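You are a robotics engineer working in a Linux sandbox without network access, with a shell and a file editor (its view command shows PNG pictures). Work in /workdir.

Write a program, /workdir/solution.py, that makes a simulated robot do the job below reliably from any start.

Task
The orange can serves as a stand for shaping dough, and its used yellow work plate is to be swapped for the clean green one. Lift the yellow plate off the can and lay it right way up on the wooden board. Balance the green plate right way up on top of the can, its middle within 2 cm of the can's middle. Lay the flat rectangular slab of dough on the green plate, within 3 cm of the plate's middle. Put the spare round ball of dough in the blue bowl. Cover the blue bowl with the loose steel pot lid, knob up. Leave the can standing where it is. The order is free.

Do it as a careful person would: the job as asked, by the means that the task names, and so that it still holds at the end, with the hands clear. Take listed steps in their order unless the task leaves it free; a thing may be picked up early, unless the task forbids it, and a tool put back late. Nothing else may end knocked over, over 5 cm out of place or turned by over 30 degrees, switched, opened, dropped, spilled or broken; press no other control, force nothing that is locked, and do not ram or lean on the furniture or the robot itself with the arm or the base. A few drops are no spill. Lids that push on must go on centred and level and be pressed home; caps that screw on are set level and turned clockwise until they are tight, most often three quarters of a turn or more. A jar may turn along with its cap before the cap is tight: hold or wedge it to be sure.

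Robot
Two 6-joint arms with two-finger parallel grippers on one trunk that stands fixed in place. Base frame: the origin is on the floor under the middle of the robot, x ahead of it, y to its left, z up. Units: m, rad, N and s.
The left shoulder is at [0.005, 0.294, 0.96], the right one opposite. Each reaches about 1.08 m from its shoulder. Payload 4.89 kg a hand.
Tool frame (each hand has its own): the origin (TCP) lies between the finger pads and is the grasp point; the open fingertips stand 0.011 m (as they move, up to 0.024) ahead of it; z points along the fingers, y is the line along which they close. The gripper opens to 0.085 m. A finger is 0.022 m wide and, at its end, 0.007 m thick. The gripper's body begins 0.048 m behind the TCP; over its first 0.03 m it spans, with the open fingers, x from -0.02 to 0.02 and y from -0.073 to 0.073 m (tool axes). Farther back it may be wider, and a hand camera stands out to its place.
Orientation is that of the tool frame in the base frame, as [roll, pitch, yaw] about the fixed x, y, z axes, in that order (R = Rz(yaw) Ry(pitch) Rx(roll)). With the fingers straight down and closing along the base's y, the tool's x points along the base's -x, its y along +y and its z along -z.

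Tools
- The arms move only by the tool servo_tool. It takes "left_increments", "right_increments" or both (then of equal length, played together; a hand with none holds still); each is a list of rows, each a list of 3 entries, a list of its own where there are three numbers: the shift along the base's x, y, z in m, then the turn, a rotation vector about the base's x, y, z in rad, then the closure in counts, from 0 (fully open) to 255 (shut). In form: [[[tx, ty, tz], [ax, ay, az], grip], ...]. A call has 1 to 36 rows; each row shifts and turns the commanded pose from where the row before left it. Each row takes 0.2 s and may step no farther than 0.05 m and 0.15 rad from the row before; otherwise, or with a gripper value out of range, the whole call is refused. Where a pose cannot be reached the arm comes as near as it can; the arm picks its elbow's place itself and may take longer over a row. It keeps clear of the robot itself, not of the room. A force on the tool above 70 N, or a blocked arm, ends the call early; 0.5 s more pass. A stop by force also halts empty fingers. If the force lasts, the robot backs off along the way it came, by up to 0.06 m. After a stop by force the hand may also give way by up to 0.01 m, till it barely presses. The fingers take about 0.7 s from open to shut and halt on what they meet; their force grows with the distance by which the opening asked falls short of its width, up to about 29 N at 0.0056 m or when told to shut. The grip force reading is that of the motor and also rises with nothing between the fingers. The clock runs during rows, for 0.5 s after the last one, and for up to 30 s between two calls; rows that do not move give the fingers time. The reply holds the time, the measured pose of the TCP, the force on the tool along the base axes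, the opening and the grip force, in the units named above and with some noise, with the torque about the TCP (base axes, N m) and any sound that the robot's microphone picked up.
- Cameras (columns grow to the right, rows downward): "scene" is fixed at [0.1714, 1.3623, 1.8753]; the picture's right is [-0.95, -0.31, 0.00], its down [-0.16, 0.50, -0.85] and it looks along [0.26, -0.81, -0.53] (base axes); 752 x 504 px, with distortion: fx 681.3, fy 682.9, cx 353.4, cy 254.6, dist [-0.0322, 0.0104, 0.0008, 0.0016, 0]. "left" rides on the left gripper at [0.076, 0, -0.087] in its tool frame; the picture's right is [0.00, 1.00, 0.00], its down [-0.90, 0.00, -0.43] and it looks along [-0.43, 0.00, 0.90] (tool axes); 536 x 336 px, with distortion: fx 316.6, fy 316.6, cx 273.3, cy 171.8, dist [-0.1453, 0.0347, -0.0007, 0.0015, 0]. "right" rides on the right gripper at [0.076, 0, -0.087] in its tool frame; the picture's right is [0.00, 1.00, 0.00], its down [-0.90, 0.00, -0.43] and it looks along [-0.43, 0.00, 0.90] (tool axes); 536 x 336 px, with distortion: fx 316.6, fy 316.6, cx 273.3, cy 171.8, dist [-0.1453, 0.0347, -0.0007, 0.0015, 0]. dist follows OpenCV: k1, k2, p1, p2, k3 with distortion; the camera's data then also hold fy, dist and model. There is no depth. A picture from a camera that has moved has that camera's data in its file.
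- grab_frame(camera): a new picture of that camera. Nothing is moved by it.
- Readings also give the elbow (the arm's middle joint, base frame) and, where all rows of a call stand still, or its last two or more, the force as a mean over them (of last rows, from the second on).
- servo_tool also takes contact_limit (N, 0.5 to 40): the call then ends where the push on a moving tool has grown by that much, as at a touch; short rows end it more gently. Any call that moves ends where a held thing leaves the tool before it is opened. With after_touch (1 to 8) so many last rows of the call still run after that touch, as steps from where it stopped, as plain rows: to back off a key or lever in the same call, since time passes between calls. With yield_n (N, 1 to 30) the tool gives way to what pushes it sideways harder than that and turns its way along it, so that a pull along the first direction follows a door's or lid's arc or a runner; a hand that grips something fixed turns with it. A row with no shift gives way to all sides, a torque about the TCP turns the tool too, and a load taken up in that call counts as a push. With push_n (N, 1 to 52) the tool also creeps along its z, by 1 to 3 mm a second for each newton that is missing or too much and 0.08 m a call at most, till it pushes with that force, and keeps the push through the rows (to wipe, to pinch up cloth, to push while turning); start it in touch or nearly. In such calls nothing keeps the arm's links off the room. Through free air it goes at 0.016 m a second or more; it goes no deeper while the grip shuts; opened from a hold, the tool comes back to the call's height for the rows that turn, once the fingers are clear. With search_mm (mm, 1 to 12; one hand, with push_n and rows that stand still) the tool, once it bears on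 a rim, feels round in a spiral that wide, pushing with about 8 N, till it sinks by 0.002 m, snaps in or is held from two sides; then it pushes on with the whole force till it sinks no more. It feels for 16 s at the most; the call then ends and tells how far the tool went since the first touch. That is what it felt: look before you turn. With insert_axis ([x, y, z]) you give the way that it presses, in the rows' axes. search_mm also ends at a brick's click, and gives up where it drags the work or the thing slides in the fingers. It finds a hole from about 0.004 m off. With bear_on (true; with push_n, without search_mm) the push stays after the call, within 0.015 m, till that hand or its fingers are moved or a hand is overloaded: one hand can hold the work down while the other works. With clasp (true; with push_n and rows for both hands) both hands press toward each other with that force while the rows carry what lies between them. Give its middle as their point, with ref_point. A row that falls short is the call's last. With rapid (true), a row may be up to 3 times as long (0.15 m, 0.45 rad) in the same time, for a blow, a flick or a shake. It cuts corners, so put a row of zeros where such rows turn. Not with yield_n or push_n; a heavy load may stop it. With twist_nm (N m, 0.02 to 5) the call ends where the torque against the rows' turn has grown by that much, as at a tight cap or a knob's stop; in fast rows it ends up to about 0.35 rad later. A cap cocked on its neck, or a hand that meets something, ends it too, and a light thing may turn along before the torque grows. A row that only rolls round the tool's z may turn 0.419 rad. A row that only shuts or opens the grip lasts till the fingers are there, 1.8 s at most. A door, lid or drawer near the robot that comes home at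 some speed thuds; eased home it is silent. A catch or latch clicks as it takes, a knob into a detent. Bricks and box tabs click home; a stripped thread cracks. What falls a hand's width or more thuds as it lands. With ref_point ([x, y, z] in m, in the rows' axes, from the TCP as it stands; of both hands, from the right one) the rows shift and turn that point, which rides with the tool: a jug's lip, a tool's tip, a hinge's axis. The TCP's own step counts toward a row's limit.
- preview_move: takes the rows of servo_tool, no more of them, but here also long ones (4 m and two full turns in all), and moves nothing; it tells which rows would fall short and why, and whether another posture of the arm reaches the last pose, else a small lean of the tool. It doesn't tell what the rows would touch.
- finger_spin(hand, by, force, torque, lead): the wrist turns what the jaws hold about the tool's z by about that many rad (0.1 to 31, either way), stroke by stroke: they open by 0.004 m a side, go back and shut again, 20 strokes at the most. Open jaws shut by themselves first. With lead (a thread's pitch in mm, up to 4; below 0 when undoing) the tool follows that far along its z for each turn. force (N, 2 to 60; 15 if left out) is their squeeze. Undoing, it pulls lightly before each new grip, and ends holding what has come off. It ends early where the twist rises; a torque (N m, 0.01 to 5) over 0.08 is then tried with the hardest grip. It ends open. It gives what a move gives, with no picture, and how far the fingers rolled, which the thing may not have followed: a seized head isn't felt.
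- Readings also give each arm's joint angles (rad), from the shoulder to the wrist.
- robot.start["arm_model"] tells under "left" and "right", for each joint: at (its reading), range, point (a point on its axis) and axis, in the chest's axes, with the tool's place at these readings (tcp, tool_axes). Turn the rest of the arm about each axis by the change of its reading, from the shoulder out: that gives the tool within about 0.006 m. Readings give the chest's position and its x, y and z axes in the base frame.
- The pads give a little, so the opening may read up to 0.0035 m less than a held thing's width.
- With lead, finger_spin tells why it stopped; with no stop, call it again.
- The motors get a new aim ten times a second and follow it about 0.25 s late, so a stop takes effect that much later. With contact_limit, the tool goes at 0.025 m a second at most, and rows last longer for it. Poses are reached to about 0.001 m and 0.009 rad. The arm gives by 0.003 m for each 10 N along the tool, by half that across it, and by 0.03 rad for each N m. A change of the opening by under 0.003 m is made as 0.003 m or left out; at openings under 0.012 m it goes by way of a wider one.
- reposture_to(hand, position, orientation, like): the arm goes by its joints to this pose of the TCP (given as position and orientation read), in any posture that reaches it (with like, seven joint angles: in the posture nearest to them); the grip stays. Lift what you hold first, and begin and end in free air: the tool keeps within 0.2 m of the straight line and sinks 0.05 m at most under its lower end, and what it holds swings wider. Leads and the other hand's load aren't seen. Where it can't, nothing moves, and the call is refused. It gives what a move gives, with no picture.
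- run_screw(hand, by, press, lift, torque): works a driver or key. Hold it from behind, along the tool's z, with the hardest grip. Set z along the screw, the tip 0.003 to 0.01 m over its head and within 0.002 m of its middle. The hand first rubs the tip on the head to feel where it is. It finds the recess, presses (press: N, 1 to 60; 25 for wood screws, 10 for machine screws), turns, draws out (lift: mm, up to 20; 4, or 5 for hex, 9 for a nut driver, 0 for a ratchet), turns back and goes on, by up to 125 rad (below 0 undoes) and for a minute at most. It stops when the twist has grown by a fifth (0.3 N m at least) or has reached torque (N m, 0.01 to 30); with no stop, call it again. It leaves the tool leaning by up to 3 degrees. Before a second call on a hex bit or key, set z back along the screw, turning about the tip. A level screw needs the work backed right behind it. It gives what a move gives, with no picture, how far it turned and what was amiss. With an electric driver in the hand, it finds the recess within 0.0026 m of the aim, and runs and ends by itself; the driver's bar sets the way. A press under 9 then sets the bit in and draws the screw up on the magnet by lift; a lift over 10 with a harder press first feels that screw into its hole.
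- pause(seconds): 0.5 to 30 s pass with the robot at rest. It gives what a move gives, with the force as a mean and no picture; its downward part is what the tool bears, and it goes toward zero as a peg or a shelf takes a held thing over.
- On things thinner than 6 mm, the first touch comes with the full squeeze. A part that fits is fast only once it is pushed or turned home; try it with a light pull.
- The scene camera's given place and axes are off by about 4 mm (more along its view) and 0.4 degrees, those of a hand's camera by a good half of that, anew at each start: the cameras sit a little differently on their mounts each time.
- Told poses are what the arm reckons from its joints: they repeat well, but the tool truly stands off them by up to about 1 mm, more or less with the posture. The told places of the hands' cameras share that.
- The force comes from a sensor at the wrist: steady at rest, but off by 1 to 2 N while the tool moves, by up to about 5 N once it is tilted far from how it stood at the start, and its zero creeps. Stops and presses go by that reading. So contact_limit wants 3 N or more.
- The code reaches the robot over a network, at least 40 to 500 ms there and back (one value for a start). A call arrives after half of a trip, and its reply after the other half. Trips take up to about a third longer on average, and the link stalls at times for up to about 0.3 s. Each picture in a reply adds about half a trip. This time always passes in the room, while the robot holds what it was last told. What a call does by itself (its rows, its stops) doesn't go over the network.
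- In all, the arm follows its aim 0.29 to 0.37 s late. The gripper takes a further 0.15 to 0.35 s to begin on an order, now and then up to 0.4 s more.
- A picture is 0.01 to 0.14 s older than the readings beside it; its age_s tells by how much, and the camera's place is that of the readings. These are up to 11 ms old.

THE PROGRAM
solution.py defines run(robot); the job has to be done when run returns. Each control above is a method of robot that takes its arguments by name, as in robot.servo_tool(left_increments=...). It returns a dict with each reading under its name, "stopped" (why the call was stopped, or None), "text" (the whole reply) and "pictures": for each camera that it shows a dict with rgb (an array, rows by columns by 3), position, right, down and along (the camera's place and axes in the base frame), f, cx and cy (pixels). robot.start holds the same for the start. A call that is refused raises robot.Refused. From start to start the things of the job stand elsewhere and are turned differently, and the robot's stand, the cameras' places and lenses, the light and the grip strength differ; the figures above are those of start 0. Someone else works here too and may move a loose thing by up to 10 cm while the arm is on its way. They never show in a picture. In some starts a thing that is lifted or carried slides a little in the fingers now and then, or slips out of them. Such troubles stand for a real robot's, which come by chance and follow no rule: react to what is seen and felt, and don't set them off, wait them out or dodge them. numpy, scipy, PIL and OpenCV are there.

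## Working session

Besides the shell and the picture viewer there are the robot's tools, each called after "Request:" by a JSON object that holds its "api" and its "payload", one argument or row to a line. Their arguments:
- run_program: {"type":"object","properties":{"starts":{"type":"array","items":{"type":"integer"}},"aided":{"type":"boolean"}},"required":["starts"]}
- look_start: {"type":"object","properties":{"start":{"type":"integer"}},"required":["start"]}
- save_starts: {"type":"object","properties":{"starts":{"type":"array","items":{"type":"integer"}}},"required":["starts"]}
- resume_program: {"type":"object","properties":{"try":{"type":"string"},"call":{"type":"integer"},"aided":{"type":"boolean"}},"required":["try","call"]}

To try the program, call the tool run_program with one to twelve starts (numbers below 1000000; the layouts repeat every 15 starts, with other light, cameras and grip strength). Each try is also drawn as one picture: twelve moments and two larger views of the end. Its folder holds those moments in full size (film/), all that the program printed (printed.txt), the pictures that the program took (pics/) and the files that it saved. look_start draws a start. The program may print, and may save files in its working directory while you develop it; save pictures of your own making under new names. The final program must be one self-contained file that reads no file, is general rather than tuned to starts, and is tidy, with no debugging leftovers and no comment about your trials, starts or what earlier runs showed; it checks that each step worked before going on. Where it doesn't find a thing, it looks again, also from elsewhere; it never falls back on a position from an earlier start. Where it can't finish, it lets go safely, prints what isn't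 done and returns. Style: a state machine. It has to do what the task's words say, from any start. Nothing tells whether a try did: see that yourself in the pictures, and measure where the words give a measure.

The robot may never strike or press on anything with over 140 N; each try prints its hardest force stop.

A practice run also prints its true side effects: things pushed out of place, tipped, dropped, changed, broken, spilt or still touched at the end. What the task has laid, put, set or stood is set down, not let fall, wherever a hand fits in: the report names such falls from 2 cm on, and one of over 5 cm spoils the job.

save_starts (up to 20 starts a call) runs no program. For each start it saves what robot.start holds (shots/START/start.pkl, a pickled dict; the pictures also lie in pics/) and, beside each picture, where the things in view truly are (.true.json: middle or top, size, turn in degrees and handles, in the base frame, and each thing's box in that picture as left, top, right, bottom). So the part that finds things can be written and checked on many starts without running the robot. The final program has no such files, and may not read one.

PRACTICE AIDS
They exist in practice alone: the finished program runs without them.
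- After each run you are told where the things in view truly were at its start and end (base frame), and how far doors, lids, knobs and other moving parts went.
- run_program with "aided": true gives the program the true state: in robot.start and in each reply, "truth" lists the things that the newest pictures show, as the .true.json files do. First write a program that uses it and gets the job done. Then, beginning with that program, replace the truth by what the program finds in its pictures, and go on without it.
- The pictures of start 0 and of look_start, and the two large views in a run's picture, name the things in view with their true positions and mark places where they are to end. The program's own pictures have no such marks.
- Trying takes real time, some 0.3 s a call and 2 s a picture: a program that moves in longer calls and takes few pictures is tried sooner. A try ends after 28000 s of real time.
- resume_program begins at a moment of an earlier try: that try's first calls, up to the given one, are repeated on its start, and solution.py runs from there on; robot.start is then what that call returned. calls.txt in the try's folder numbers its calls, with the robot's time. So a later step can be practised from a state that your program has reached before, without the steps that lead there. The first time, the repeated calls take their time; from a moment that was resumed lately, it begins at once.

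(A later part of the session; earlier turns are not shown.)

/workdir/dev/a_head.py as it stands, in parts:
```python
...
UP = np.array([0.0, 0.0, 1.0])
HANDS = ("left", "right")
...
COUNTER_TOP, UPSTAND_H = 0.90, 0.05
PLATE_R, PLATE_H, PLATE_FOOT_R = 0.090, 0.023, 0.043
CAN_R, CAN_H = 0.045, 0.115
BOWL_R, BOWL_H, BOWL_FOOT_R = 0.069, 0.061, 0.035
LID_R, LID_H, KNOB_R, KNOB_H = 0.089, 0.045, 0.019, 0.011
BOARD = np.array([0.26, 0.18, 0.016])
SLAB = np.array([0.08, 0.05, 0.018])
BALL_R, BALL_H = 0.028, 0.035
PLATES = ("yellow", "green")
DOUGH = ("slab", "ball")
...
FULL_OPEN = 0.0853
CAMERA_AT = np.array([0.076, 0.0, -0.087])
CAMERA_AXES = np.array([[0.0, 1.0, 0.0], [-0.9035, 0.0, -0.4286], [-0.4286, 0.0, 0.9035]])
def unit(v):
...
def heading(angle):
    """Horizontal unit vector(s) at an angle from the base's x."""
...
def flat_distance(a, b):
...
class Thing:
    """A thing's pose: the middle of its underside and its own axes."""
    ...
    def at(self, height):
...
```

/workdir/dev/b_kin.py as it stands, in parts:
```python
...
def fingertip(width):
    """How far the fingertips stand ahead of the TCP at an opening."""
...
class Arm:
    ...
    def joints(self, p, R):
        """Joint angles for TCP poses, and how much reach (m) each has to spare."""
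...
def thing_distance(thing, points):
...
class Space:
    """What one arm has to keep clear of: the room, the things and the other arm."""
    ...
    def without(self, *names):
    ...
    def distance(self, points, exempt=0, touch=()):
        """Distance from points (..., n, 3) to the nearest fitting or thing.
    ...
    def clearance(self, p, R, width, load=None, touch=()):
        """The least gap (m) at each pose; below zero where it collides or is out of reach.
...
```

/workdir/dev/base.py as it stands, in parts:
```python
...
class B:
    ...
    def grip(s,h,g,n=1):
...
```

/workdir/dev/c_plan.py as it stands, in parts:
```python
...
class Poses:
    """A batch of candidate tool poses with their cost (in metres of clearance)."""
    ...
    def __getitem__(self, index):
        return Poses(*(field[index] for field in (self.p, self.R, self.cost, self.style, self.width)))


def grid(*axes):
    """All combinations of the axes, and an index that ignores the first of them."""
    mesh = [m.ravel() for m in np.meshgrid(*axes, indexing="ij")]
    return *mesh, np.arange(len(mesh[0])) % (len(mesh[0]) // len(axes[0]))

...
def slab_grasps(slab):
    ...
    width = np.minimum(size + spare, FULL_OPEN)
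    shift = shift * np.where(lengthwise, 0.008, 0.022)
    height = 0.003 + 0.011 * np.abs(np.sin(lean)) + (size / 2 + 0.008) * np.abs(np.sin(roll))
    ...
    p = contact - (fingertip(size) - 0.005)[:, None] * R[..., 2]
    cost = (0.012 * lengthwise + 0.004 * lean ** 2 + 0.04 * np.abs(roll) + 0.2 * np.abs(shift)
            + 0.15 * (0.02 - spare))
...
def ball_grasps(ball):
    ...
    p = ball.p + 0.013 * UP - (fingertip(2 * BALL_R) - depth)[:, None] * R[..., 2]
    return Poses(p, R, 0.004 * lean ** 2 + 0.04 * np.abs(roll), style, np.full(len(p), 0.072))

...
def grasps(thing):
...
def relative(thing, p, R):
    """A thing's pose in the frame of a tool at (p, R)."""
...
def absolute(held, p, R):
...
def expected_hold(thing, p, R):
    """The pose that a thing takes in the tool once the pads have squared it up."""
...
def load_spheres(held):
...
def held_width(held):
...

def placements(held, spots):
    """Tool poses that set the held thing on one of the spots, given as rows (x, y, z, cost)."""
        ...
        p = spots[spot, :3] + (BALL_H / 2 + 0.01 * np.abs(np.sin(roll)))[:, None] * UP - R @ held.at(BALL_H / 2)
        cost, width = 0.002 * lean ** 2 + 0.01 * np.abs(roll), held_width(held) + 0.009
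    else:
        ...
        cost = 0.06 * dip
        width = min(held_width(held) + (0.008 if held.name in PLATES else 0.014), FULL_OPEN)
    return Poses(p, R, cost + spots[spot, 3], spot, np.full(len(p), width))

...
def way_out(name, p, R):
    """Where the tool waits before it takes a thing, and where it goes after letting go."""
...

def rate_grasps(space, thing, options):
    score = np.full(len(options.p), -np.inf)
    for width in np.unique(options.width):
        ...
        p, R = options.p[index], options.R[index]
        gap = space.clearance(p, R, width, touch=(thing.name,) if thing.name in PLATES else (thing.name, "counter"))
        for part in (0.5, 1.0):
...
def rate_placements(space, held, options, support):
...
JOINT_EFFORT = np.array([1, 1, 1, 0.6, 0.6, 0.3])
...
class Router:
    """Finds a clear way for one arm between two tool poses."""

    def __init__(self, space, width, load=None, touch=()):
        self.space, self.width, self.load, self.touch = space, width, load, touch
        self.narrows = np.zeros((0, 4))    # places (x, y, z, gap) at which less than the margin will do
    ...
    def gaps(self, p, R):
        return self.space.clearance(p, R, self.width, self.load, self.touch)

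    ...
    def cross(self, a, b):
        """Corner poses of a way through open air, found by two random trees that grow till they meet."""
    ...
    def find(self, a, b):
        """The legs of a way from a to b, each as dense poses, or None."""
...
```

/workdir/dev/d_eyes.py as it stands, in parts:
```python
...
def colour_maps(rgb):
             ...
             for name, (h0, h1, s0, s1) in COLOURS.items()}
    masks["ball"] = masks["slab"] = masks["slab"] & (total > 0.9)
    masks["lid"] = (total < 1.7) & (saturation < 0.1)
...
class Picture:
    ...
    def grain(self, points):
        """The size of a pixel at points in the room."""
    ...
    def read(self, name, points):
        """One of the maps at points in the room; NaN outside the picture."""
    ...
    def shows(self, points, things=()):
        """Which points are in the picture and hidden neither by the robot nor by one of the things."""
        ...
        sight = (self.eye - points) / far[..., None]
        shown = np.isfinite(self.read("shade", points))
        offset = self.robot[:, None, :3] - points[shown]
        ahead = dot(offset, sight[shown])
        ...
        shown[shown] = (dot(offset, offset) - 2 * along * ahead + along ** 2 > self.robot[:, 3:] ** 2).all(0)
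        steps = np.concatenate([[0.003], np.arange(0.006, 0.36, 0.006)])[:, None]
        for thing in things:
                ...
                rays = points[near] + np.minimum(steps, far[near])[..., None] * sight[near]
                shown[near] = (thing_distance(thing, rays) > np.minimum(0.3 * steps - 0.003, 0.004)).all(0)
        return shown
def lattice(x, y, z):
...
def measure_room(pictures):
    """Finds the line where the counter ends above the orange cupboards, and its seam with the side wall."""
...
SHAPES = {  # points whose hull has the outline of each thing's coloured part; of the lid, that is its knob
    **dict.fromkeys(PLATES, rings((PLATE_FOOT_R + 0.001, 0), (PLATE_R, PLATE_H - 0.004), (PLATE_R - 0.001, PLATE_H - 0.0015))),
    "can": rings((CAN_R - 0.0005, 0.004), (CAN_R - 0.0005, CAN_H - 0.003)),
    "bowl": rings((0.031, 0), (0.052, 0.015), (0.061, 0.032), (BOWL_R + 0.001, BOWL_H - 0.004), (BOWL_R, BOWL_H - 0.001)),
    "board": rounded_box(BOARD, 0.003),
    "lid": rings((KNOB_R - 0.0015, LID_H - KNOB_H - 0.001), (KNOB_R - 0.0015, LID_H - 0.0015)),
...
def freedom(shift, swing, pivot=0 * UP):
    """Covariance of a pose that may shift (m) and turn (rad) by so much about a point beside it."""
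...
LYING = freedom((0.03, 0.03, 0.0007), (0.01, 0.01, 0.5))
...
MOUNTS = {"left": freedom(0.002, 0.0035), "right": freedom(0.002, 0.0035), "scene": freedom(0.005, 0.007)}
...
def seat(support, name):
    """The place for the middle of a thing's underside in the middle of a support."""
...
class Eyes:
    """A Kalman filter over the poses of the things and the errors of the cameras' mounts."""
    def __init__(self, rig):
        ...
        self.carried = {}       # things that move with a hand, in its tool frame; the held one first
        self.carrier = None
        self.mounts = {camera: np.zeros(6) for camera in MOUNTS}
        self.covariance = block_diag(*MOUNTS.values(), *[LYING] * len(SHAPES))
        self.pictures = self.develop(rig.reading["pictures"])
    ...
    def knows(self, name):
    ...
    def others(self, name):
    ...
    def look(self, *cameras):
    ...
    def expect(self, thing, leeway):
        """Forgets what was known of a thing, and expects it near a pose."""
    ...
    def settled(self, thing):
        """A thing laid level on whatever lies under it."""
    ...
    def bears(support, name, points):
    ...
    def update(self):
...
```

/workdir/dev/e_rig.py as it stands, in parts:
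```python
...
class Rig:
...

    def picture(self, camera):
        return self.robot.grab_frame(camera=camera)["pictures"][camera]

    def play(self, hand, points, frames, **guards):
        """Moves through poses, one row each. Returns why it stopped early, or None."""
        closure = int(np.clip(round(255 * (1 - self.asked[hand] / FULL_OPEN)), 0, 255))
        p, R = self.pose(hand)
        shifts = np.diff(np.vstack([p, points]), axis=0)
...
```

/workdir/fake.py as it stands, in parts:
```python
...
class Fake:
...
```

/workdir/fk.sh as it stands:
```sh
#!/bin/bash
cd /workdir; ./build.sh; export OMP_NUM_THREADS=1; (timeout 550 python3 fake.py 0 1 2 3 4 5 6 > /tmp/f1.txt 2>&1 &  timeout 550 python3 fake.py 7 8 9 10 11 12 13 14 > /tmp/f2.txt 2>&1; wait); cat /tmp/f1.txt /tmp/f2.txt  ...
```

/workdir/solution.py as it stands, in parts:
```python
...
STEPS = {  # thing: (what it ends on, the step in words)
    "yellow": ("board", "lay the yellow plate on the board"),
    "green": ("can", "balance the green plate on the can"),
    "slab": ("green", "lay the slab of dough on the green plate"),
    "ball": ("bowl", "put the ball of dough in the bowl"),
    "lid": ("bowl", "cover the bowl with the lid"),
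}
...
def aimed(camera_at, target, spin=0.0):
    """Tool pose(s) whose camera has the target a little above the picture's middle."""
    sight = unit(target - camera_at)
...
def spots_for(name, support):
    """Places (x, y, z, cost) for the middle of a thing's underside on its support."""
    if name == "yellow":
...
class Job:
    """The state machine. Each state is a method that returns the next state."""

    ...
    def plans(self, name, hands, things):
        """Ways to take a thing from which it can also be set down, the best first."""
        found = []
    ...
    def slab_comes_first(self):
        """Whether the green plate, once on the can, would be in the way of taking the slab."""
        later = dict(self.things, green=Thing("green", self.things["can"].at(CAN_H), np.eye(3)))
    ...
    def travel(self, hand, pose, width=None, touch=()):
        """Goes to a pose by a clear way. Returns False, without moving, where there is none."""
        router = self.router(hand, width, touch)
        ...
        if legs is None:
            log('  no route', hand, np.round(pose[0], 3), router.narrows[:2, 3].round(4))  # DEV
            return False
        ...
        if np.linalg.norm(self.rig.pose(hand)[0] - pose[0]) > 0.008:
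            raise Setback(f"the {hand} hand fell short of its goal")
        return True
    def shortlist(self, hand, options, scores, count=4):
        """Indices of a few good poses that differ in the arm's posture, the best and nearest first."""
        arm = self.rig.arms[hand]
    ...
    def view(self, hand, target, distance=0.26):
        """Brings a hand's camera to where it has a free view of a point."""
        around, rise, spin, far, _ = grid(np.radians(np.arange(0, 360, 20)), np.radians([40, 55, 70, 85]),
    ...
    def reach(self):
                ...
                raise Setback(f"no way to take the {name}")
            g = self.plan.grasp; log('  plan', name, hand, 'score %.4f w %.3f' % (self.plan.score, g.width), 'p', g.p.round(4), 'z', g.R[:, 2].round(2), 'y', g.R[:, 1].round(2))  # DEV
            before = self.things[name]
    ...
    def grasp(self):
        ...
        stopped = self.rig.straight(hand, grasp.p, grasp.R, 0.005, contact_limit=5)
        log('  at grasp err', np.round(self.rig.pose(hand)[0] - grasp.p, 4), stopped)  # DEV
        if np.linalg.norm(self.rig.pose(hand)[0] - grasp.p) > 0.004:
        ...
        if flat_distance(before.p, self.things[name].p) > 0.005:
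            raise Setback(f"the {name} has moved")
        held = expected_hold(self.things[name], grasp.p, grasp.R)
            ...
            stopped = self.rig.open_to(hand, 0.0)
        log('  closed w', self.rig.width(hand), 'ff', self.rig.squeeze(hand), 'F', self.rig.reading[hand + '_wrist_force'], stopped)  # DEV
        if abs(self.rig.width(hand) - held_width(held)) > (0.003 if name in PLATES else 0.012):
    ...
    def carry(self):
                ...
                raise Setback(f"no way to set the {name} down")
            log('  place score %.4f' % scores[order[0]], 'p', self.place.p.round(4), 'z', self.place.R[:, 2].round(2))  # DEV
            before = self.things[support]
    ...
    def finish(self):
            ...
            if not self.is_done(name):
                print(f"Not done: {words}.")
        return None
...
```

View /workdir/view/o1.png

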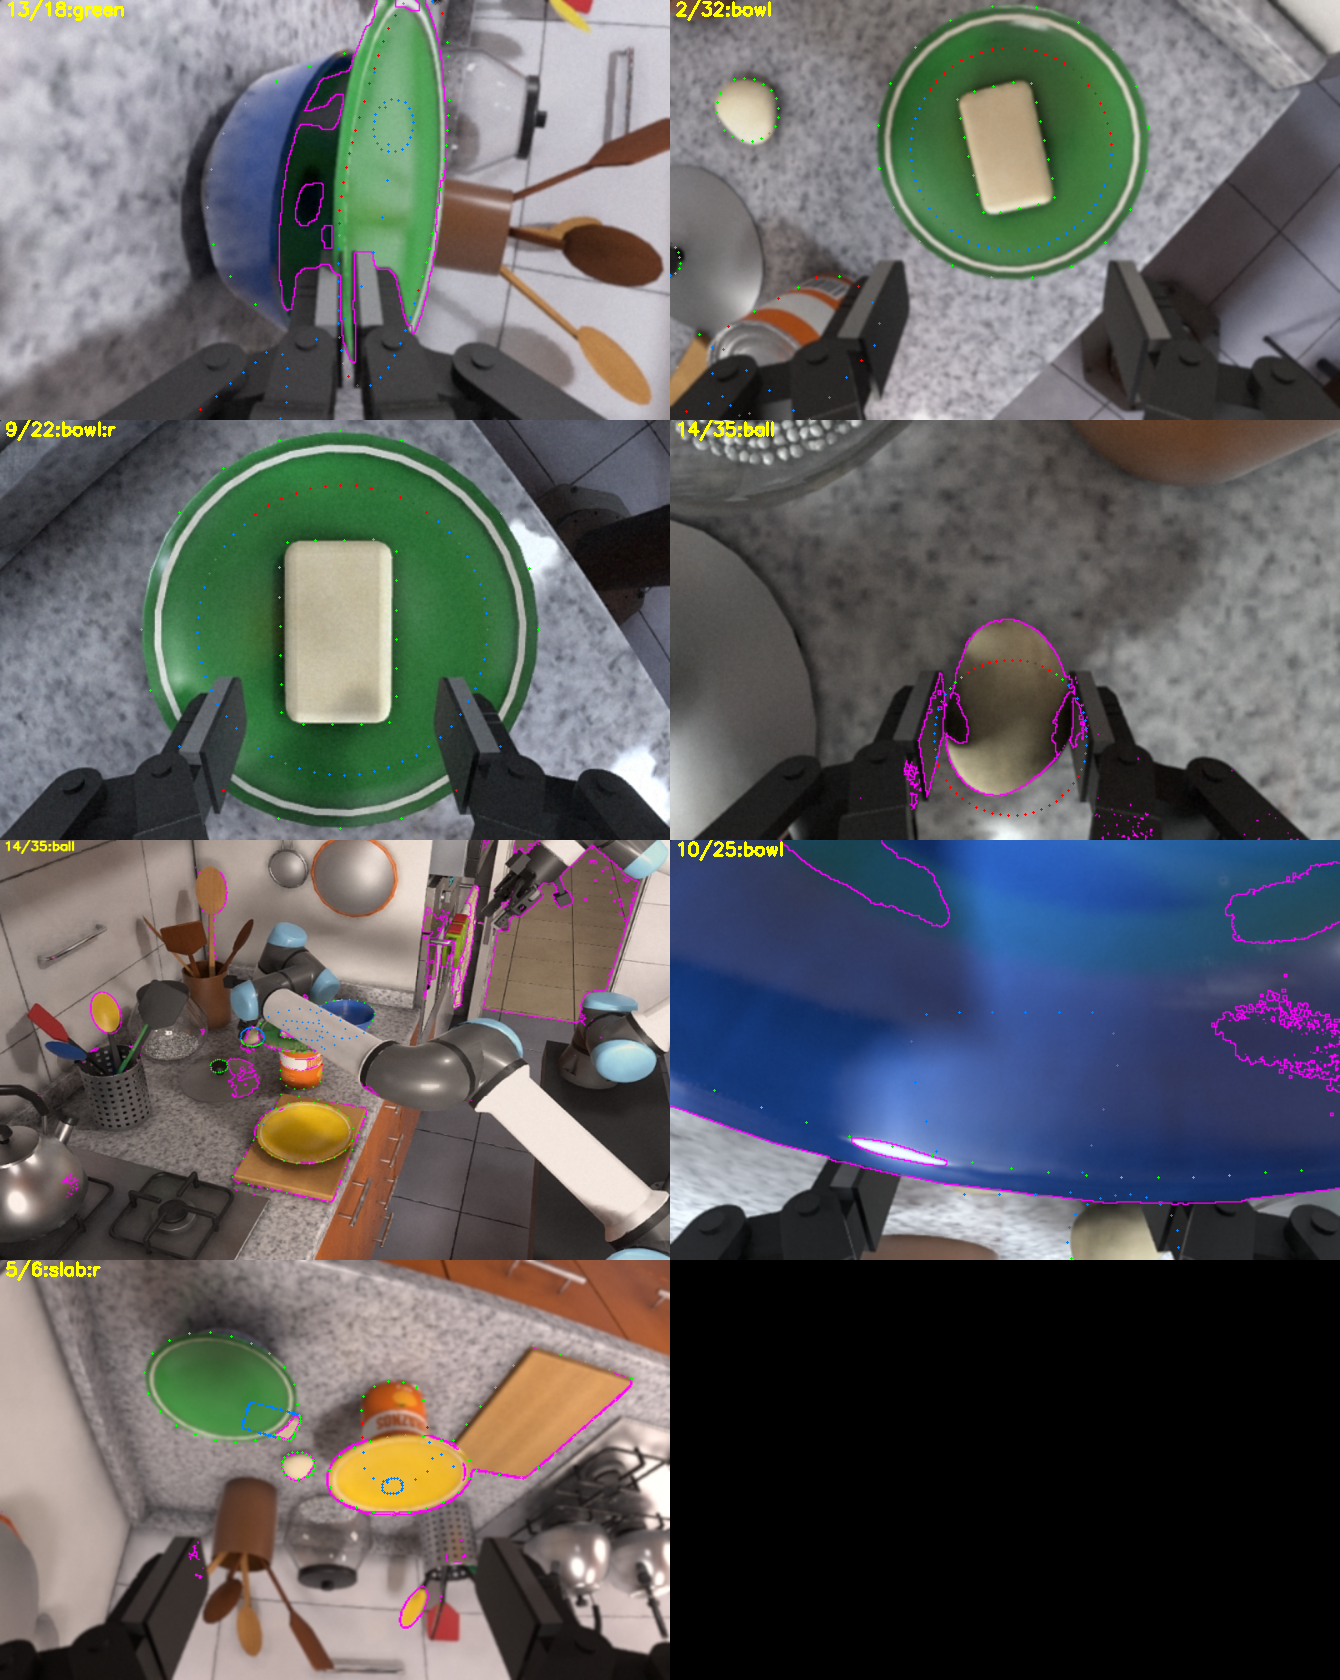

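```bash
cd /workdir; python3 - <<'E'
p='/workdir/dev/d_eyes.py'; s=open(p).read()
s=s.replace('''    masks["ball"] = masks''','''    masks["green"] &= total > 0.5
    masks["ball"] = masks''')
s=s.replace('''        shown = np.isfinite(self.read("shade", points))
''','''        shown = np.isfinite(self.read("shade", points)) & (far > 0.06)
''')
s=s.replace("np.concatenate([[0.003], np.arange(0.006, 0.36, 0.006)])[:, None]","np.concatenate([np.arange(0.002, 0.012, 0.002), np.arange(0.012, 0.36, 0.006)])[:, None]").replace("np.minimum(0.3 * steps - 0.003, 0.004)","np.minimum(0.3 * steps - 0.0025, 0.004)")
s=s.replace('''        self.carrier = None
''','''        self.carrier = None
        self.unseen = {}        # for each missing thing, the places that no picture has shown since
''')
s+='''        self.unseen = {name: self.still_unseen(name) for name in loose if not self.knows(name)}

    def still_unseen(self, name):
        places = self.unseen[name] if name in self.unseen else self.places(name, 0.02)
        places = places[self.is_vacant(name, places) & (places[:, 0] < self.room.front + 0.42)]
        for picture in self.pictures:
            if picture.camera != "scene":
                places = places[~picture.shows(places + 0.01 * UP, self.others(name)) | (picture.grain(places) > 0.002)]
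        return places

    def hiding_place(self, name):
        """The middle of the largest patch not yet seen, the more likely the nearer to where the thing was."""
        places = self.unseen.get(name, ())
        if len(places) == 0:
            places = self.places(name, 0.04)
        apart = np.linalg.norm(places[:, None] - places, axis=-1)
        last = self.things[name].p if name in self.things else self.room.corner + [0.2, 0.35, 0]
        best = np.argmax((apart < 0.045).sum(1) * np.exp(-np.linalg.norm(places - last, axis=1) / 0.1))
        self.unseen[name] = places[apart[best] > 0.03]
        return places[best]

    def take_up(self, hand, held, riders):
        """Notes that a thing, and what lies on it, moves with a hand from now on."""
        base = self.things[held.name]
        self.carrier = hand
        self.carried = {held.name: held}
        for name in riders:
            self.carried[name] = absolute(relative(self.things[name], base.p, base.R), held.p, held.R)

    def let_go(self):
        """Expects the carried things to rest below where they were last, until a picture shows them."""
        carried, self.carried = self.carried, {}
        for name, hold in carried.items():
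            self.expect(self.settled(absolute(hold, *self.rig.pose(self.carrier))), 0.04 * LYING + freedom(0.001, 0.01))
            self.doubted.discard(name)
        self.doubted.update(carried)
'''
open(p,'w').write(s)

p='/workdir/dev/c_plan.py'; s=open(p).read()
s=s.replace("shift * np.where(lengthwise, 0.008, 0.022)","shift * np.where(lengthwise, 0.006, 0.011)").replace("+ 0.2 * np.abs(shift)","+ 0.4 * np.abs(shift)")
s=s.replace("return Poses(p, R, 0.004 * lean ** 2 + 0.04 * np.abs(roll), style, np.full(len(p), 0.072))","return Poses(p, R, 0.01 * lean ** 2 + 0.04 * np.abs(roll), style, np.full(len(p), 0.072))")
s=s.replace('''def rate_grasps(space, thing, options):
''','''def rate_grasps(space, thing, options, support):
''').replace('else (thing.name, "counter"))','else (thing.name, support))')
s=s.replace('''        return Poses(*(field[index] for field in (self.p, self.R, self.cost, self.style, self.width)))
''','''        return Poses(*(field[index] for field in (self.p, self.R, self.cost, self.style, self.width)))

    def following(self, before, after):
        """The same poses relative to a thing that has moved."""
        swing = after.R @ before.R.T
        return replace(self, p=after.p + (self.p - before.p) @ swing.T, R=swing @ self.R)
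''')
open(p,'w').write(s)

p='/workdir/dev/e_rig.py'; s=open(p).read()
s=s.replace('''    def picture(self, camera):
        return self.robot.grab_frame(camera=camera)["pictures"][camera]
''','''    def picture(self, camera):
        return dev_shot(self, camera)  # DEV
        return self.robot.grab_frame(camera=camera)["pictures"][camera]

    def pause(self):
        self.reading.update(self.robot.pause(seconds=0.6))
''')
open(p,'w').write(s)
E
cat > dev/f_task.py <<'E'


# ---------------------------------------------------------------- the job

STEPS = {  # thing: (what it ends on, the step in words)
    "yellow": ("board", "lay the yellow plate on the board"),
    "green": ("can", "balance the green plate on the can"),
    "slab": ("green", "lay the slab of dough on the green plate"),
    "ball": ("bowl", "put the ball of dough in the bowl"),
    "lid": ("bowl", "cover the bowl with the lid"),
}
CENTRED = {"yellow": 0.1, "green": 0.014, "slab": 0.023, "ball": 0.045, "lid": 0.014}    # leave room for error
REST_CAMERA = {"left": np.array([0.27, 0.42, 1.30]), "right": np.array([0.24, -0.25, 1.30])}
HOVER = 0.025           # height at which a carried thing waits over its place
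DOUGH_SQUEEZE = 0.89    # the share of its width to which dough is closed on: enough to lift it, too little to dent it
MOST_TRIES, MOST_VIEWS, MOST_SETBACKS = 6, 8, 30


def other_hand(hand):
    return HANDS[hand == "left"]


def aimed(camera_at, target, spin=0.0):
    """Tool pose(s) whose camera has the target a little above the picture's middle."""
    line = unit(target - camera_at)
    right = unit(np.cross(UP, line))
    spin = np.asarray(spin, float)[..., None]
    right = np.cos(spin) * right + np.sin(spin) * np.cross(line, right)
    along = unit(line + 0.16 * np.cross(line, right))
    R = np.stack([right, np.cross(along, right), along], -1) @ CAMERA_AXES
    return camera_at - R @ CAMERA_AT, R


def spots_for(name, support):
    """Places (x, y, z, cost) for the middle of a thing's underside on its support."""
    middle = seat(support, name)
    if name == "yellow":
        return [(*(middle + k * support.R[:, 0]), 0.2 * abs(k)) for k in (0, -0.03, 0.03)]
    if name == "ball":
        shifts = [0 * UP] + [0.012 * heading(a) for a in (0.4, -0.6, -1.6)]
        return [(*(middle + above * UP + shift), 0.6 * above) for above in (0, 0.006) for shift in shifts]
    return [(*middle, 0.0)]


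def is_near(a, b, shift, swing):
    return np.linalg.norm(a[0] - b[0]) < shift and Rotation.from_matrix(a[1] @ b[1].T).magnitude() < swing


@dataclass
class Plan:
    name: str
    hand: str
    grasp: Poses
    score: float

    @property
    def waiting(self):
        return way_out(self.name, self.grasp.p, self.grasp.R), self.grasp.R


class Job:
    """The state machine. Each state is a method that returns the next state."""

    def __init__(self, robot):
        self.refused = robot.Refused
        self.rig = Rig(robot)
        self.eyes = Eyes(self.rig)
        self.things = self.eyes.things
        self.tries = dict.fromkeys(STEPS, 0)
        self.views = dict.fromkeys(SHAPES, 0)
        self.failed = {name: [] for name in STEPS}    # tool orientations with which a grasp did not hold
        self.setbacks = self.refusals = 0
        self.plan = self.missing = self.origin = self.place = None

    def run(self):
        state = self.begin
        while state:
            log('STATE', state.__name__, self.plan and (self.plan.name, self.plan.hand), self.rig.reading['time'])  # DEV
            try:
                state = state()
            except (Setback, self.refused) as setback:
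                print(f"Setback in {state.__name__}: {setback}")
                log(f"SETBACK in {state.__name__}: {setback}")  # DEV
                self.setbacks += 1
                state = self.recover if self.setbacks < MOST_SETBACKS + 5 else None
        for name, (_, words) in STEPS.items():
            if not self.is_done(name):
                print(f"Not done: {words}.")

    # ---- what is known

    @property
    def held(self):
        return next(iter(self.eyes.carried.values()), None)

    def rests_on(self, name, support, within):
        if not (self.eyes.knows(name) and self.eyes.knows(support)):
            return False
        offset = self.things[name].p - seat(self.things[support], name)
        return np.linalg.norm(offset[:2]) < within and abs(offset[2]) < (0.025 if name == "ball" else 0.008)

    def is_done(self, name):
        support = STEPS[name][0]
        if name in self.eyes.carried or not self.rests_on(name, support, CENTRED[name]):
            return False
        thing, support = self.things[name], self.things[support]
        if name == "yellow" and np.any(np.abs((thing.p - support.p) @ support.R)[:2] > BOARD[:2] / 2 - 0.06):
            return False
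        return name == "ball" or thing.tilt < 0.15

    def is_ready(self, name):
        if not (self.eyes.knows(name) and self.eyes.knows(STEPS[name][0])):
            return False
        if name == "green":
            return not self.rests_on("yellow", "can", 0.1)
        if name == "slab":
            return self.things["green"].tilt < 0.1
        if name == "ball":
            return not any(self.rests_on(cover, "bowl", 0.1) for cover in (*PLATES, "lid"))
        return name == "yellow" or self.is_done("ball")

    def under(self, thing):
        """The name of what a thing lies on."""
        supports = [other for other in self.eyes.others(thing.name) if self.eyes.bears(other, thing.name, thing.p)
                    and abs(seat(other, thing.name)[2] - thing.p[2]) < 0.012]
        return supports[0].name if supports else "counter"

    def has_hold(self):
        """Whether the newest picture or the fingers tell that the thing is still in the hand."""
        held, hand = self.held, self.eyes.carrier
        if held.name in self.eyes.seen:
            between_pads = lattice(np.array([-0.01, 0, 0.01])[:, None], 0, fingertip(held_width(held)) - np.array([0.002, 0.012]))
            if thing_distance(held, between_pads).min() < 0.004:
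                return True
        if held.name in DOUGH:
            return self.rig.squeeze(hand) > 1.2
        return self.rig.width(hand) > 0.5 * held_width(held)

    def rest_pose(self, hand):
        return aimed(REST_CAMERA[hand], self.eyes.room.corner + [0.2, 0.36, 0.02])

    def space(self, hand, things=None, other_at_rest=False):
        other = other_hand(hand)
        hull = self.rig.arms[other].hull(*self.rest_pose(other), FULL_OPEN) if other_at_rest else self.rig.hull(other)
        return Space(self.rig.arms[hand], self.eyes.room, (things or self.things).values(), hull)

    # ---- planning

    def rated_placements(self, space, held, things):
        support = things[STEPS[held.name][0]]
        options = placements(held, spots_for(held.name, support))
        return options, rate_placements(space.without(*self.riders(held.name)), held, options, support.name)

    def riders(self, name):
        return [rider for rider in DOUGH if name in PLATES and (rider in self.eyes.carried or self.rests_on(rider, name, 0.08))]

    def plans(self, name, hands, things):
        """Ways to take a thing from which it can also be set down, the best first."""
        found = []
        for hand in hands:
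            space = self.space(hand, things, other_at_rest=True)
            options = grasps(things[name])
            scores = rate_grasps(space, things[name], options, self.under(things[name]))
            for R in self.failed[name]:
                scores -= 0.004 * (np.abs(options.R[..., 1] @ R[:, 1]) > 0.9) * (options.R[..., 2] @ R[:, 2] > 0.85)
            placed, best = {}, -np.inf
            for i in np.argsort(-scores)[:150]:
                if scores[i] == -np.inf or scores[i] < best - 0.004:
                    break
                style = 0 if name == "ball" else options.style[i]
                if style not in placed and len(placed) < 12:
                    held = expected_hold(things[name], options.p[i], options.R[i])
                    placed[style] = self.rated_placements(space, held, things)[1].max()
                score = min(scores[i], placed.get(style, -np.inf)) + 0.2 * scores[i]
                if score > -np.inf:
                    found.append(Plan(name, hand, options[i], score))
                    best = max(best, min(score, scores[i]))
        return sorted(found, key=lambda plan: -plan.score)

    def slab_comes_first(self):
        """Whether the green plate, once on the can, would be in the way of taking the slab."""
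        later = dict(self.things, green=Thing("green", seat(self.things["can"], "green"), np.eye(3)))
        afterwards = max((plan.score for plan in self.plans("slab", HANDS, later)), default=-np.inf)
        if afterwards > 0.005:
            return False
        return any(plan.score > afterwards + 0.003 for plan in self.plans("slab", HANDS, self.things))

    def shortlist(self, hand, options, scores, count=6):
        """Indices of a few good poses that differ in the arm's posture, the best and nearest first."""
        arm = self.rig.arms[hand]
        q = arm.joints(options.p, options.R)[0]
        scores = scores - 0.0015 * np.abs(q - arm.joints(*self.rig.pose(hand))[0]) @ JOINT_EFFORT
        chosen = []
        while len(chosen) < count and scores.max() > -np.inf:
            chosen.append(int(np.argmax(scores)))
            scores = np.where(np.abs(q - q[chosen[-1]]) @ JOINT_EFFORT < 0.4, -np.inf, scores)
        return chosen

    # ---- moving

    def router(self, hand, width=None):
        space = self.space(hand)
        if self.held and hand == self.eyes.carrier:
            return Router(space.without(*self.eyes.carried), self.rig.width(hand), load_spheres(self.held))
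        return Router(space, max(self.rig.asked[hand], width or 0))

    def travel(self, hand, pose, width=None):
        """Goes to a pose by a clear way. Returns False, without moving, where there is none."""
        router = self.router(hand, width)
        legs = router.find(self.rig.pose(hand), pose)
        if legs is None:
            log('  no route', hand, np.round(pose[0], 3), router.narrows[:2, 3].round(4))  # DEV
            return False
        if width is not None:
            self.rig.asked[hand] = width
        fastest = 0.034 if router.load is None else 0.024
        paces = [np.clip(0.9 * minimum_filter1d(router.gaps(*leg), 9), 0.008, fastest) for leg in legs]
        stopped = self.rig.follow(hand, legs, paces)
        log('  travel', hand, np.round(pose[0], 3), 'err', np.round(self.rig.pose(hand)[0] - pose[0], 4), 'legs', [(len(l[0]), round(float(router.gaps(*l).min()), 4)) for l in legs], stopped)  # DEV
        if stopped or np.linalg.norm(self.rig.pose(hand)[0] - pose[0]) > 0.008:
            raise Setback(stopped or f"the {hand} hand fell short of its goal")
        return True

    def rest(self, hand):
        pose = self.rest_pose(hand)
        return is_near(self.rig.pose(hand), pose, 0.01, 0.1) or self.travel(hand, pose, FULL_OPEN if self.rig.pose(hand)[0][2] > COUNTER_TOP + 0.25 else None)

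    def view(self, hand, target):
        """Brings a hand's camera to where it has a free view of a point."""
        around, rise, spin, far, _ = grid(np.radians(np.arange(0, 360, 20)), np.radians([25, 40, 55, 70, 85]),
                                          np.radians(np.arange(0, 360, 45)), [0.26, 0.34])
        offset = far[:, None] * (np.cos(rise)[:, None] * heading(around) + np.sin(rise)[:, None] * UP)
        p, R = aimed(target + offset, target, spin)
        space = self.space(hand)
        gap = space.clearance(p, R, FULL_OPEN)
        line = target + 0.02 * UP + np.linspace(0.15, 0.8, 14)[:, None, None] * offset
        free = np.minimum(space.distance(line, len(offset), ("counter",)).min(0), 0.04)
        effort = np.abs(space.arm.joints(p, R)[0] - space.arm.joints(*self.rig.pose(hand))[0]) @ JOINT_EFFORT
        score = np.where((gap > 0.02) & (effort > 0.3), 25 * free + 0.6 * rise - 0.2 * effort - 2 * far, -np.inf)
        return any(self.travel(hand, (p[i], R[i])) for i in np.argsort(-score)[:4] if score[i] > -np.inf)

    def back_out(self, hand, name):
        p, R = self.rig.pose(hand)
        return self.rig.straight(hand, way_out(name, p, R), R, 0.008)

    def hover_over(self, options, scores):
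        """Carries the held thing over the best of the placements that it can get to. Returns its index."""
        hand = self.eyes.carrier
        return next((i for i in self.shortlist(hand, options, scores)
                     if self.travel(hand, (options.p[i] + HOVER * UP, options.R[i]))), None)

    def check_hold(self, *cameras):
        self.eyes.look(*cameras)
        log('  hold', self.held.name, self.held.p.round(4), 'tilt %.1f' % np.degrees(self.things[self.held.name].tilt), 'seen', self.held.name in self.eyes.seen, 'w', self.rig.width(self.eyes.carrier), 'ff', self.rig.squeeze(self.eyes.carrier))  # DEV
        if not self.has_hold():
            raise Setback(f"the {self.held.name} has slipped out")

    def close_on_dough(self, hand, held):
        """Closes in one go, since closing in steps tears it, and tries tighter if that did not grip."""
        for tighter in (0, 0.002, 0.004):
            if tighter:
                self.rig.open_to(hand, float(self.plan.grasp.width))
            self.rig.open_to(hand, DOUGH_SQUEEZE * held_width(held) - tighter)
            self.rig.pause()
            log('    squeeze', round(self.rig.asked[hand], 4), self.rig.width(hand), self.rig.squeeze(hand))  # DEV
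            if self.rig.squeeze(hand) > 1.3:
                return True
        return False

    def close_on_solid(self, hand, held):
        self.rig.open_to(hand, 0.0)
        for _ in range(2):
            log('    closed', self.rig.width(hand), self.rig.squeeze(hand))  # DEV
            if abs(self.rig.width(hand) - held_width(held)) < (0.003 if held.name in PLATES else 0.006):
                return True
            self.rig.pause()
        return False

    # ---- states

    def begin(self):
        self.eyes.update()
        for hand in HANDS:
            self.rest(hand)
        self.eyes.look(*MOUNTS)
        self.eyes.room = measure_room(self.eyes.pictures)
        log('  room', self.eyes.room)  # DEV
        return self.choose

    def survey(self):
        for hand in HANDS:
            self.rest(hand)
        self.eyes.look(*MOUNTS)
        return self.choose

    def choose(self):
        """Looks for what is missing, goes on with what is held, or picks the next step that can be done."""
        giving_up = self.setbacks >= MOST_SETBACKS
        waiting = [name for name in STEPS if not self.is_done(name) and self.tries[name] < MOST_TRIES]
        if self.held:
            needed = [STEPS[self.held.name][0]]
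        else:
            needed = ["yellow", "board", "can"] if "yellow" in waiting else SHAPES
        self.views.update({name: 0 for name in SHAPES if self.eyes.knows(name)})
        self.missing = next((name for name in needed if not self.eyes.knows(name) and self.views[name] < MOST_VIEWS), None)
        if self.missing and not giving_up:
            return self.seek
        if self.held:
            return self.put_aside if giving_up or self.refusals > 3 or not self.eyes.knows(needed[0]) else self.carry
        ready = [name for name in waiting if self.is_ready(name) and not giving_up]
        if ready[:2] == ["green", "slab"] and self.slab_comes_first():
            ready = ready[1::-1] + ready[2:]
        for name in ready:
            plans = self.plans(name, HANDS, self.things)
            if plans:
                self.plan = plans[0]
                self.tries[name] += 1
                return self.reach
        return self.finish

    def seek(self):
        """Looks for a thing where it was last and then, view by view, where it could be hidden."""
        name = self.missing
        self.views[name] += 1
        target = self.things[name].p if name in self.things and self.views[name] == 1 else self.eyes.hiding_place(name)
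        free = [hand for hand in HANDS if not (self.held and hand == self.eyes.carrier)]
        log('  seek', name, target.round(3))  # DEV
        for hand in sorted(free, key=lambda hand: np.linalg.norm(self.rig.pose(hand)[0] - target)):
            if other_hand(hand) in free:
                self.rest(other_hand(hand))
            if self.view(hand, target + 0.01 * UP):
                break
        self.eyes.look(*MOUNTS)
        return self.choose

    def reach(self):
        """Takes a close look, and brings the open fingers before the thing."""
        name, hand = self.plan.name, self.plan.hand
        self.rest(other_hand(hand))
        self.view(hand, self.things[name].at(0.02))
        self.eyes.look(*HANDS)
        for _ in range(4):
            before = self.things.get(name)
            plans = self.plans(name, [hand], self.things) if self.is_ready(name) and not self.is_done(name) else []
            plan = next((plan for plan in plans[:6] if self.travel(hand, plan.waiting, float(plan.grasp.width))), None)
            if plan is None:
                break
            g = plan.grasp; log('  plan', name, hand, 'score %.4f w %.3f' % (plan.score, g.width), 'p', g.p.round(4), 'z', g.R[:, 2].round(2), 'y', g.R[:, 1].round(2))  # DEV
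            self.eyes.look(*HANDS)
            if not self.eyes.knows(name):
                break
            thing = self.things[name]
            self.plan = replace(plan, grasp=plan.grasp.following(before, thing))
            rating = rate_grasps(self.space(hand), thing, self.plan.grasp[None], self.under(thing))[0]
            if is_near(self.plan.waiting, plan.waiting, 0.005, 0.1) and rating > -np.inf:
                return self.grasp
        return self.choose

    def grasp(self):
        name, hand, grasp = self.plan.name, self.plan.hand, self.plan.grasp
        self.rig.straight(hand, *self.plan.waiting, 0.005)
        stopped = self.rig.straight(hand, grasp.p, grasp.R, 0.005, contact_limit=5)
        log('  at grasp err', np.round(self.rig.pose(hand)[0] - grasp.p, 4), stopped)  # DEV
        before = self.things[name]
        self.eyes.look(*HANDS)
        if not self.eyes.knows(name) or not is_near((before.p, before.R), (self.things[name].p, self.things[name].R), 0.006, 0.15):
            raise Setback(f"the {name} has moved")
        held = expected_hold(self.things[name], *self.rig.pose(hand))
        arrived = np.linalg.norm(self.rig.pose(hand)[0] - grasp.p) < 0.004
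        if not (arrived and (self.close_on_dough if name in DOUGH else self.close_on_solid)(hand, held)):
            self.failed[name].append(grasp.R)
            raise Setback(f"the fingers did not get a grip on the {name}")
        self.origin, self.refusals = self.things[name], 0
        self.eyes.take_up(hand, held, self.riders(name))
        return self.lift

    def lift(self):
        hand = self.eyes.carrier
        p, R = self.rig.pose(hand)
        aside = np.vstack([0 * UP, 0.01 * heading(np.arange(12) * np.pi / 6)])
        gaps = self.router(hand).gaps(p + 0.018 * UP + aside, np.tile(R, (len(aside), 1, 1)))
        best = np.argmax(np.minimum(gaps, 0.012) - 0.2 * np.linalg.norm(aside, axis=1))
        stopped = self.rig.straight(hand, p + 0.018 * UP + aside[best], R, 0.006)
        if stopped:
            raise Setback(stopped)
        self.check_hold(*HANDS)
        return self.choose

    def carry(self):
        """Brings the thing over its place, and corrects for how it hangs and for where the place now is."""
        hand, support = self.eyes.carrier, STEPS[self.held.name][0]
        chosen = None
        for _ in range(5):
            options, scores = self.rated_placements(self.router(hand).space, self.held, self.things)
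            if chosen is not None and scores[chosen] > -np.inf:
                self.place = options[chosen]
                log('  place score %.4f' % scores[chosen], 'p', self.place.p.round(4), 'z', self.place.R[:, 2].round(2))  # DEV
                if is_near(self.rig.pose(hand), (self.place.p + HOVER * UP, self.place.R), 0.006, 0.05):
                    return self.set_down
                scores[chosen] += 0.003
            chosen = self.hover_over(options, scores)
            if chosen is None:
                return self.put_aside
            self.check_hold(*HANDS)
            if not self.eyes.knows(support):
                return self.choose
        raise Setback(f"the {self.held.name} does not stay over its place")

    def set_down(self):
        name, hand, place = self.held.name, self.eyes.carrier, self.place
        support = STEPS[name][0]
        self.rig.straight(hand, place.p + HOVER * UP, place.R, 0.005)
        before = self.things[support]
        stopped = self.rig.straight(hand, place.p - 0.008 * UP, place.R, 0.004, contact_limit=5 if name == "lid" else 3)
        log('  down err', np.round(self.rig.pose(hand)[0] - place.p, 4), 'F', self.rig.reading[hand + '_wrist_force'], 'w', self.rig.width(hand), stopped)  # DEV
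        self.check_hold(*HANDS)
        if not self.eyes.knows(support) or flat_distance(before.p, self.things[support].p) > 0.008:
            raise Setback(f"the {support} has moved")
        if self.rig.pose(hand)[0][2] - place.p[2] > 0.009 + 0.002 * self.refusals:
            self.refusals += 1
            raise Setback(f"the {name} met something above its place")
        return self.release

    def put_aside(self):
        """Sets the thing down where it came from or on a free part of the counter, or else right below."""
        hand, held = self.eyes.carrier, self.held
        free = (self.eyes.room.corner + lattice(np.arange(0.1, 0.4, 0.07)[:, None], np.arange(0.12, 0.75, 0.07), 0)).reshape(-1, 3)
        options = placements(held, [(*self.origin.p, 0.0)] + [(*spot, 0.005) for spot in free])
        chosen = None
        if self.setbacks < MOST_SETBACKS + 2:
            chosen = self.hover_over(options, rate_placements(self.router(hand).space, held, options, self.under(self.origin)))
        self.failed[held.name].append(self.plan.grasp.R)
        p, R = self.rig.pose(hand)
        drop = HOVER if chosen is not None else absolute(held, p, R).p[2] - COUNTER_TOP
        self.rig.straight(hand, p - (drop + 0.008) * UP, R, 0.004, contact_limit=3)
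        return self.release

    def release(self):
        name, hand, width = self.held.name, self.eyes.carrier, release_width(self.held)
        self.eyes.let_go()
        self.rig.open_to(hand, width, 0.003 * UP if name in PLATES else 0 * UP)
        stopped = self.back_out(hand, name)
        if stopped:
            raise Setback(stopped)
        self.eyes.look(*HANDS)
        return self.choose

    def recover(self):
        """Goes on with a thing that is still held; else draws the empty hand back and looks afresh."""
        self.rig.pause()
        if self.held:
            hand = self.eyes.carrier
            self.eyes.look(*MOUNTS)
            log('  hold', self.held.name, self.held.p.round(4), 'seen', self.held.name in self.eyes.seen, 'w', self.rig.width(hand), 'ff', self.rig.squeeze(hand))  # DEV
            if self.has_hold():
                return self.lift if self.router(hand).gaps(*(part[None] for part in self.rig.pose(hand)))[0] < 0.003 else self.choose
            self.failed[self.held.name].append(self.plan.grasp.R)
            self.eyes.let_go()
        if self.plan and self.rig.pose(self.plan.hand)[0][2] < COUNTER_TOP + 0.2:
            hand, name = self.plan.hand, self.plan.name
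            self.rig.open_to(hand, max(self.rig.asked[hand], float(self.plan.grasp.width)))
            p, R = self.rig.pose(hand)
            gaps = self.router(hand).gaps(np.array([p, way_out(name, p, R)]), np.array([R, R]))
            if gaps[1] > min(gaps[0], 0.003):
                self.back_out(hand, name)
        return self.survey

    def finish(self):
        """Draws both hands back, and takes up again whatever a last look shows to be undone."""
        done = [name for name in STEPS if self.is_done(name)]
        for hand in HANDS:
            self.rest(hand)
        self.eyes.look(*MOUNTS)
        if all(map(self.is_done, done)):
            return None
        raise Setback("a finished step has come undone")


def run(robot):
    Job(robot).run()
E
python3 - <<'E'
p='/workdir/dev/c_plan.py'; s=open(p).read()
s=s.replace('''def placements(held, spots):''','''def release_width(held):
    return min(held_width(held) + {"slab": 0.014, "lid": 0.014, "ball": 0.011}.get(held.name, 0.008), FULL_OPEN)


def placements(held, spots):''')
s=s.replace("cost, width = 0.002 * lean ** 2 + 0.01 * np.abs(roll), held_width(held) + 0.009","cost = 0.002 * lean ** 2 + 0.01 * np.abs(roll)")
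s=s.replace("        width = min(held_width(held) + (0.008 if held.name in PLATES else 0.014), FULL_OPEN)\n","").replace("spot, np.full(len(p), width))","spot, np.full(len(p), release_width(held)))")
s=s.replace('''    def __init__(self, space, width, load=None, touch=()):
        self.space, self.width, self.load, self.touch = space, width, load, touch''','''    def __init__(self, space, width, load=None):
        self.space, self.width, self.load = space, width, load''').replace("self.width, self.load, self.touch)","self.width, self.load)")
s=s.replace('''        return Poses(*(field[index] for field in (self.p, self.R, self.cost, self.style, self.width)))''','''        return Poses(*(field[index] for field in (self.p, self.R, self.cost, self.style, self.width)))''')
open(p,'w').write(s)
E
cat > dev/z_dev.py <<'E'


import pickle, time
LOG = open('log.txt', 'w')
def log(*a): print(*a, file=LOG, flush=True)
NAMES={'fruit plate':'yellow','bread plate':'green','peach can':'can','soup bowl':'bowl','pot lid':'lid','wooden board':'board','dough slab':'slab','dough ball':'ball'}
HEIGHT={'yellow':PLATE_H,'green':PLATE_H,'can':CAN_H,'bowl':BOWL_H,'lid':LID_H,'board':BOARD[2],'slab':SLAB[2],'ball':BALL_H}
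DEV=dict(n=0,raw={},job=None,first=1)
def dev_save(rig,cam,pic,truth):
    DEV['n']+=1
    for t in truth or ():
        if t['name'] in NAMES: DEV['raw'][NAMES[t['name']]]=dict(t,at=DEV['n'])
    pic=dict(pic); pic['rgb']=cv2.imencode('.png',np.ascontiguousarray(pic['rgb']))[1]
    e=DEV['job']
    state=e and dict(things={n:(t.p,t.R) for n,t in e.things.items()},doubted=set(e.doubted),carried={n:(t.p,t.R) for n,t in e.carried.items()},carrier=e.carrier,mounts={k:v.copy() for k,v in e.mounts.items()},cov=e.covariance.astype('f8'),room=(e.room.front,e.room.wall))
    pickle.dump(dict(cam=cam,pic=pic,truth=dict(DEV['raw']),reading={k:v for k,v in rig.reading.items() if k not in('pictures','truth','text','arm_model')},state=state),open('shot_%03d.pkl'%DEV['n'],'wb'))
def dev_shot(rig,cam):
    r=rig.robot.grab_frame(camera=cam); dev_save(rig,cam,r['pictures'][cam],r.get('truth')); return r['pictures'][cam]
_update=Eyes.update
def dev_update(self):
    if DEV['job'] is None:
        DEV['job']=self
        for cam,pic in self.rig.reading['pictures'].items(): dev_save(self.rig,cam,pic,self.rig.reading.get('truth'))
    t0=time.process_time(); _update(self); o='  look %d %s %.1fs'%(DEV['n'],''.join(p.camera[0] for p in self.pictures),time.process_time()-t0)
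    for n in SHAPES:
        t=DEV['raw'].get(n); fresh=t and t['at']>=DEV['first']
        if n not in self.things: o+=' %s:--'%n[:3]; continue
        e=t and fresh and '%.0f'%(1e3*np.linalg.norm(self.things[n].at(HEIGHT[n]/2)-t['centre']))
        o+=' %s:%s%s%s'%(n[:3],e or '','?' if n in self.doubted else '+' if n in self.seen else '.','h(%s)'%(t and t['tilt']) if n in self.carried else '')
    log(o); DEV['first']=DEV['n']+1
Eyes.update=dev_update
_run=run
def run(robot):
    _run(robot)
    for n,t in DEV['job'].things.items(): log('END',n,t.at(HEIGHT[n]/2).round(4),'yaw %.0f tilt %.0f'%(np.degrees(t.yaw),np.degrees(t.tilt)))
E
cat > build.sh <<'E'
#!/bin/sh
# ./build.sh: development build; ./build.sh final: without the DEV lines
cd /workdir
if [ "$1" = final ]; then cat dev/a_head.py dev/b_kin.py dev/c_plan.py dev/d_eyes.py dev/e_rig.py dev/f_task.py | grep -v '# DEV' > solution.py
else cat dev/a_head.py dev/b_kin.py dev/c_plan.py dev/d_eyes.py dev/e_rig.py dev/f_task.py dev/z_dev.py > solution.py; fi
python3 -m py_compile solution.py
E
./build.sh; cat fake.py | head -80; cat fk.sh
```

```text
# kinematic stand-in for the robot: checks the logic offline
import sys,time,os,numpy as np
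from truth import *
from scipy.spatial.transform import Rotation
class Fake:
    class Refused(Exception): pass
    def __init__(s,n,G):
        s.G=G; s.start=start(n); s.T={k:dict(v) for k,v in truth(n).items() if k in G['NAMES']}; s.start['truth']=list(s.T.values())
        s.r={k:v for k,v in s.start.items() if k not in('pictures','truth')}; s.held=None; s.calls=0
    def servo_tool(s,contact_limit=None,**k):
        (key,rows),=k.items(); h=key.split('_')[0]; G=s.G; s.calls+=1
        p=np.array(s.r[h+'_position']);R=Rotation.from_euler('xyz',s.r[h+'_orientation']).as_matrix()
        for d,w,g in rows:
            assert np.linalg.norm(d)<=0.05 and np.linalg.norm(w)<=0.15,(d,w)
            p=p+d; R=Rotation.from_rotvec(w).as_matrix()@R
        if contact_limit and s.held: p[2]+=0.008
        s.r['time']+=0.2*len(rows)+0.5
        s.r[h+'_position']=p.tolist(); s.r[h+'_orientation']=Rotation.from_matrix(R).as_euler('xyz').tolist()
        w=0.0853*(1-g/255); job=s.job
        if job.plan and job.plan.hand==h:
            nm=[k for k,v in G['NAMES'].items() if v==job.plan.name][0]
            dough=job.plan.name in G['DOUGH']; size=G['held_width'](G['expected_hold'](job.things[job.plan.name],p,R)) if not s.held else G['held_width'](s.held)
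            s.r[h+'_finger_force']=0
            if g>=254 or (dough and w<size-0.004 and (s.held or np.linalg.norm(p-job.plan.grasp.p)<0.004)):
                s.r[h+'_finger_force']=3
                if not s.held: s.held=G['expected_hold'](job.things[job.plan.name],p,R); s.rider=job.plan.name=='green' and job.is_done('slab')
                w=G['held_width'](s.held); e=G['absolute'](s.held,p,R); c=e.at(G['HEIGHT'][e.name]/2)
                if s.rider: s.T['dough slab']['centre']=(np.array(s.T['dough slab']['centre'])+c-s.T[nm]['centre']).tolist()
                s.T[nm]['centre']=c.tolist()
            else: s.held=None
        s.r[h+'_grip_width']=w
        return dict(s.r,stopped=None)
    def grab_frame(s,camera): return dict(truth=list(s.T.values()),pictures={camera:None})
if __name__=='__main__':
    G={}; exec(compile(''.join(open('dev/'+f).read() for f in ['a_head.py','b_kin.py','c_plan.py','d_truth.py','e_rig.py','f_task.py']),'solution.py','exec'),G) if False else None
    import types; m=types.ModuleType('sol'); sys.modules['sol']=m; G=m.__dict__
    exec(compile(open('solution.py').read(),'solution.py','exec'),G)
    G['Eyes'].save=lambda *a:None
    for n in map(int,sys.argv[1:]):
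        t=time.time(); print('=== start',n); f=Fake(n,G); f.job=G['Job'](f); f.job.run(); print('cpu',time.time()-t,'calls',f.calls,'time',f.r['time'])
#!/bin/bash
cd /workdir; ./build.sh; export OMP_NUM_THREADS=1; (timeout 550 python3 fake.py 0 1 2 3 4 5 6 > /tmp/f1.txt 2>&1 &  timeout 550 python3 fake.py 7 8 9 10 11 12 13 14 > /tmp/f2.txt 2>&1; wait); cat /tmp/f1.txt /tmp/f2.txt | grep -v -E '^STATE|travel|held|closed|at grasp|down err|MOVED|  plan|  place' | tr '\n' '|' | tr -s ' ' | sed 's/===/\n/g' | cut -c1-600
```

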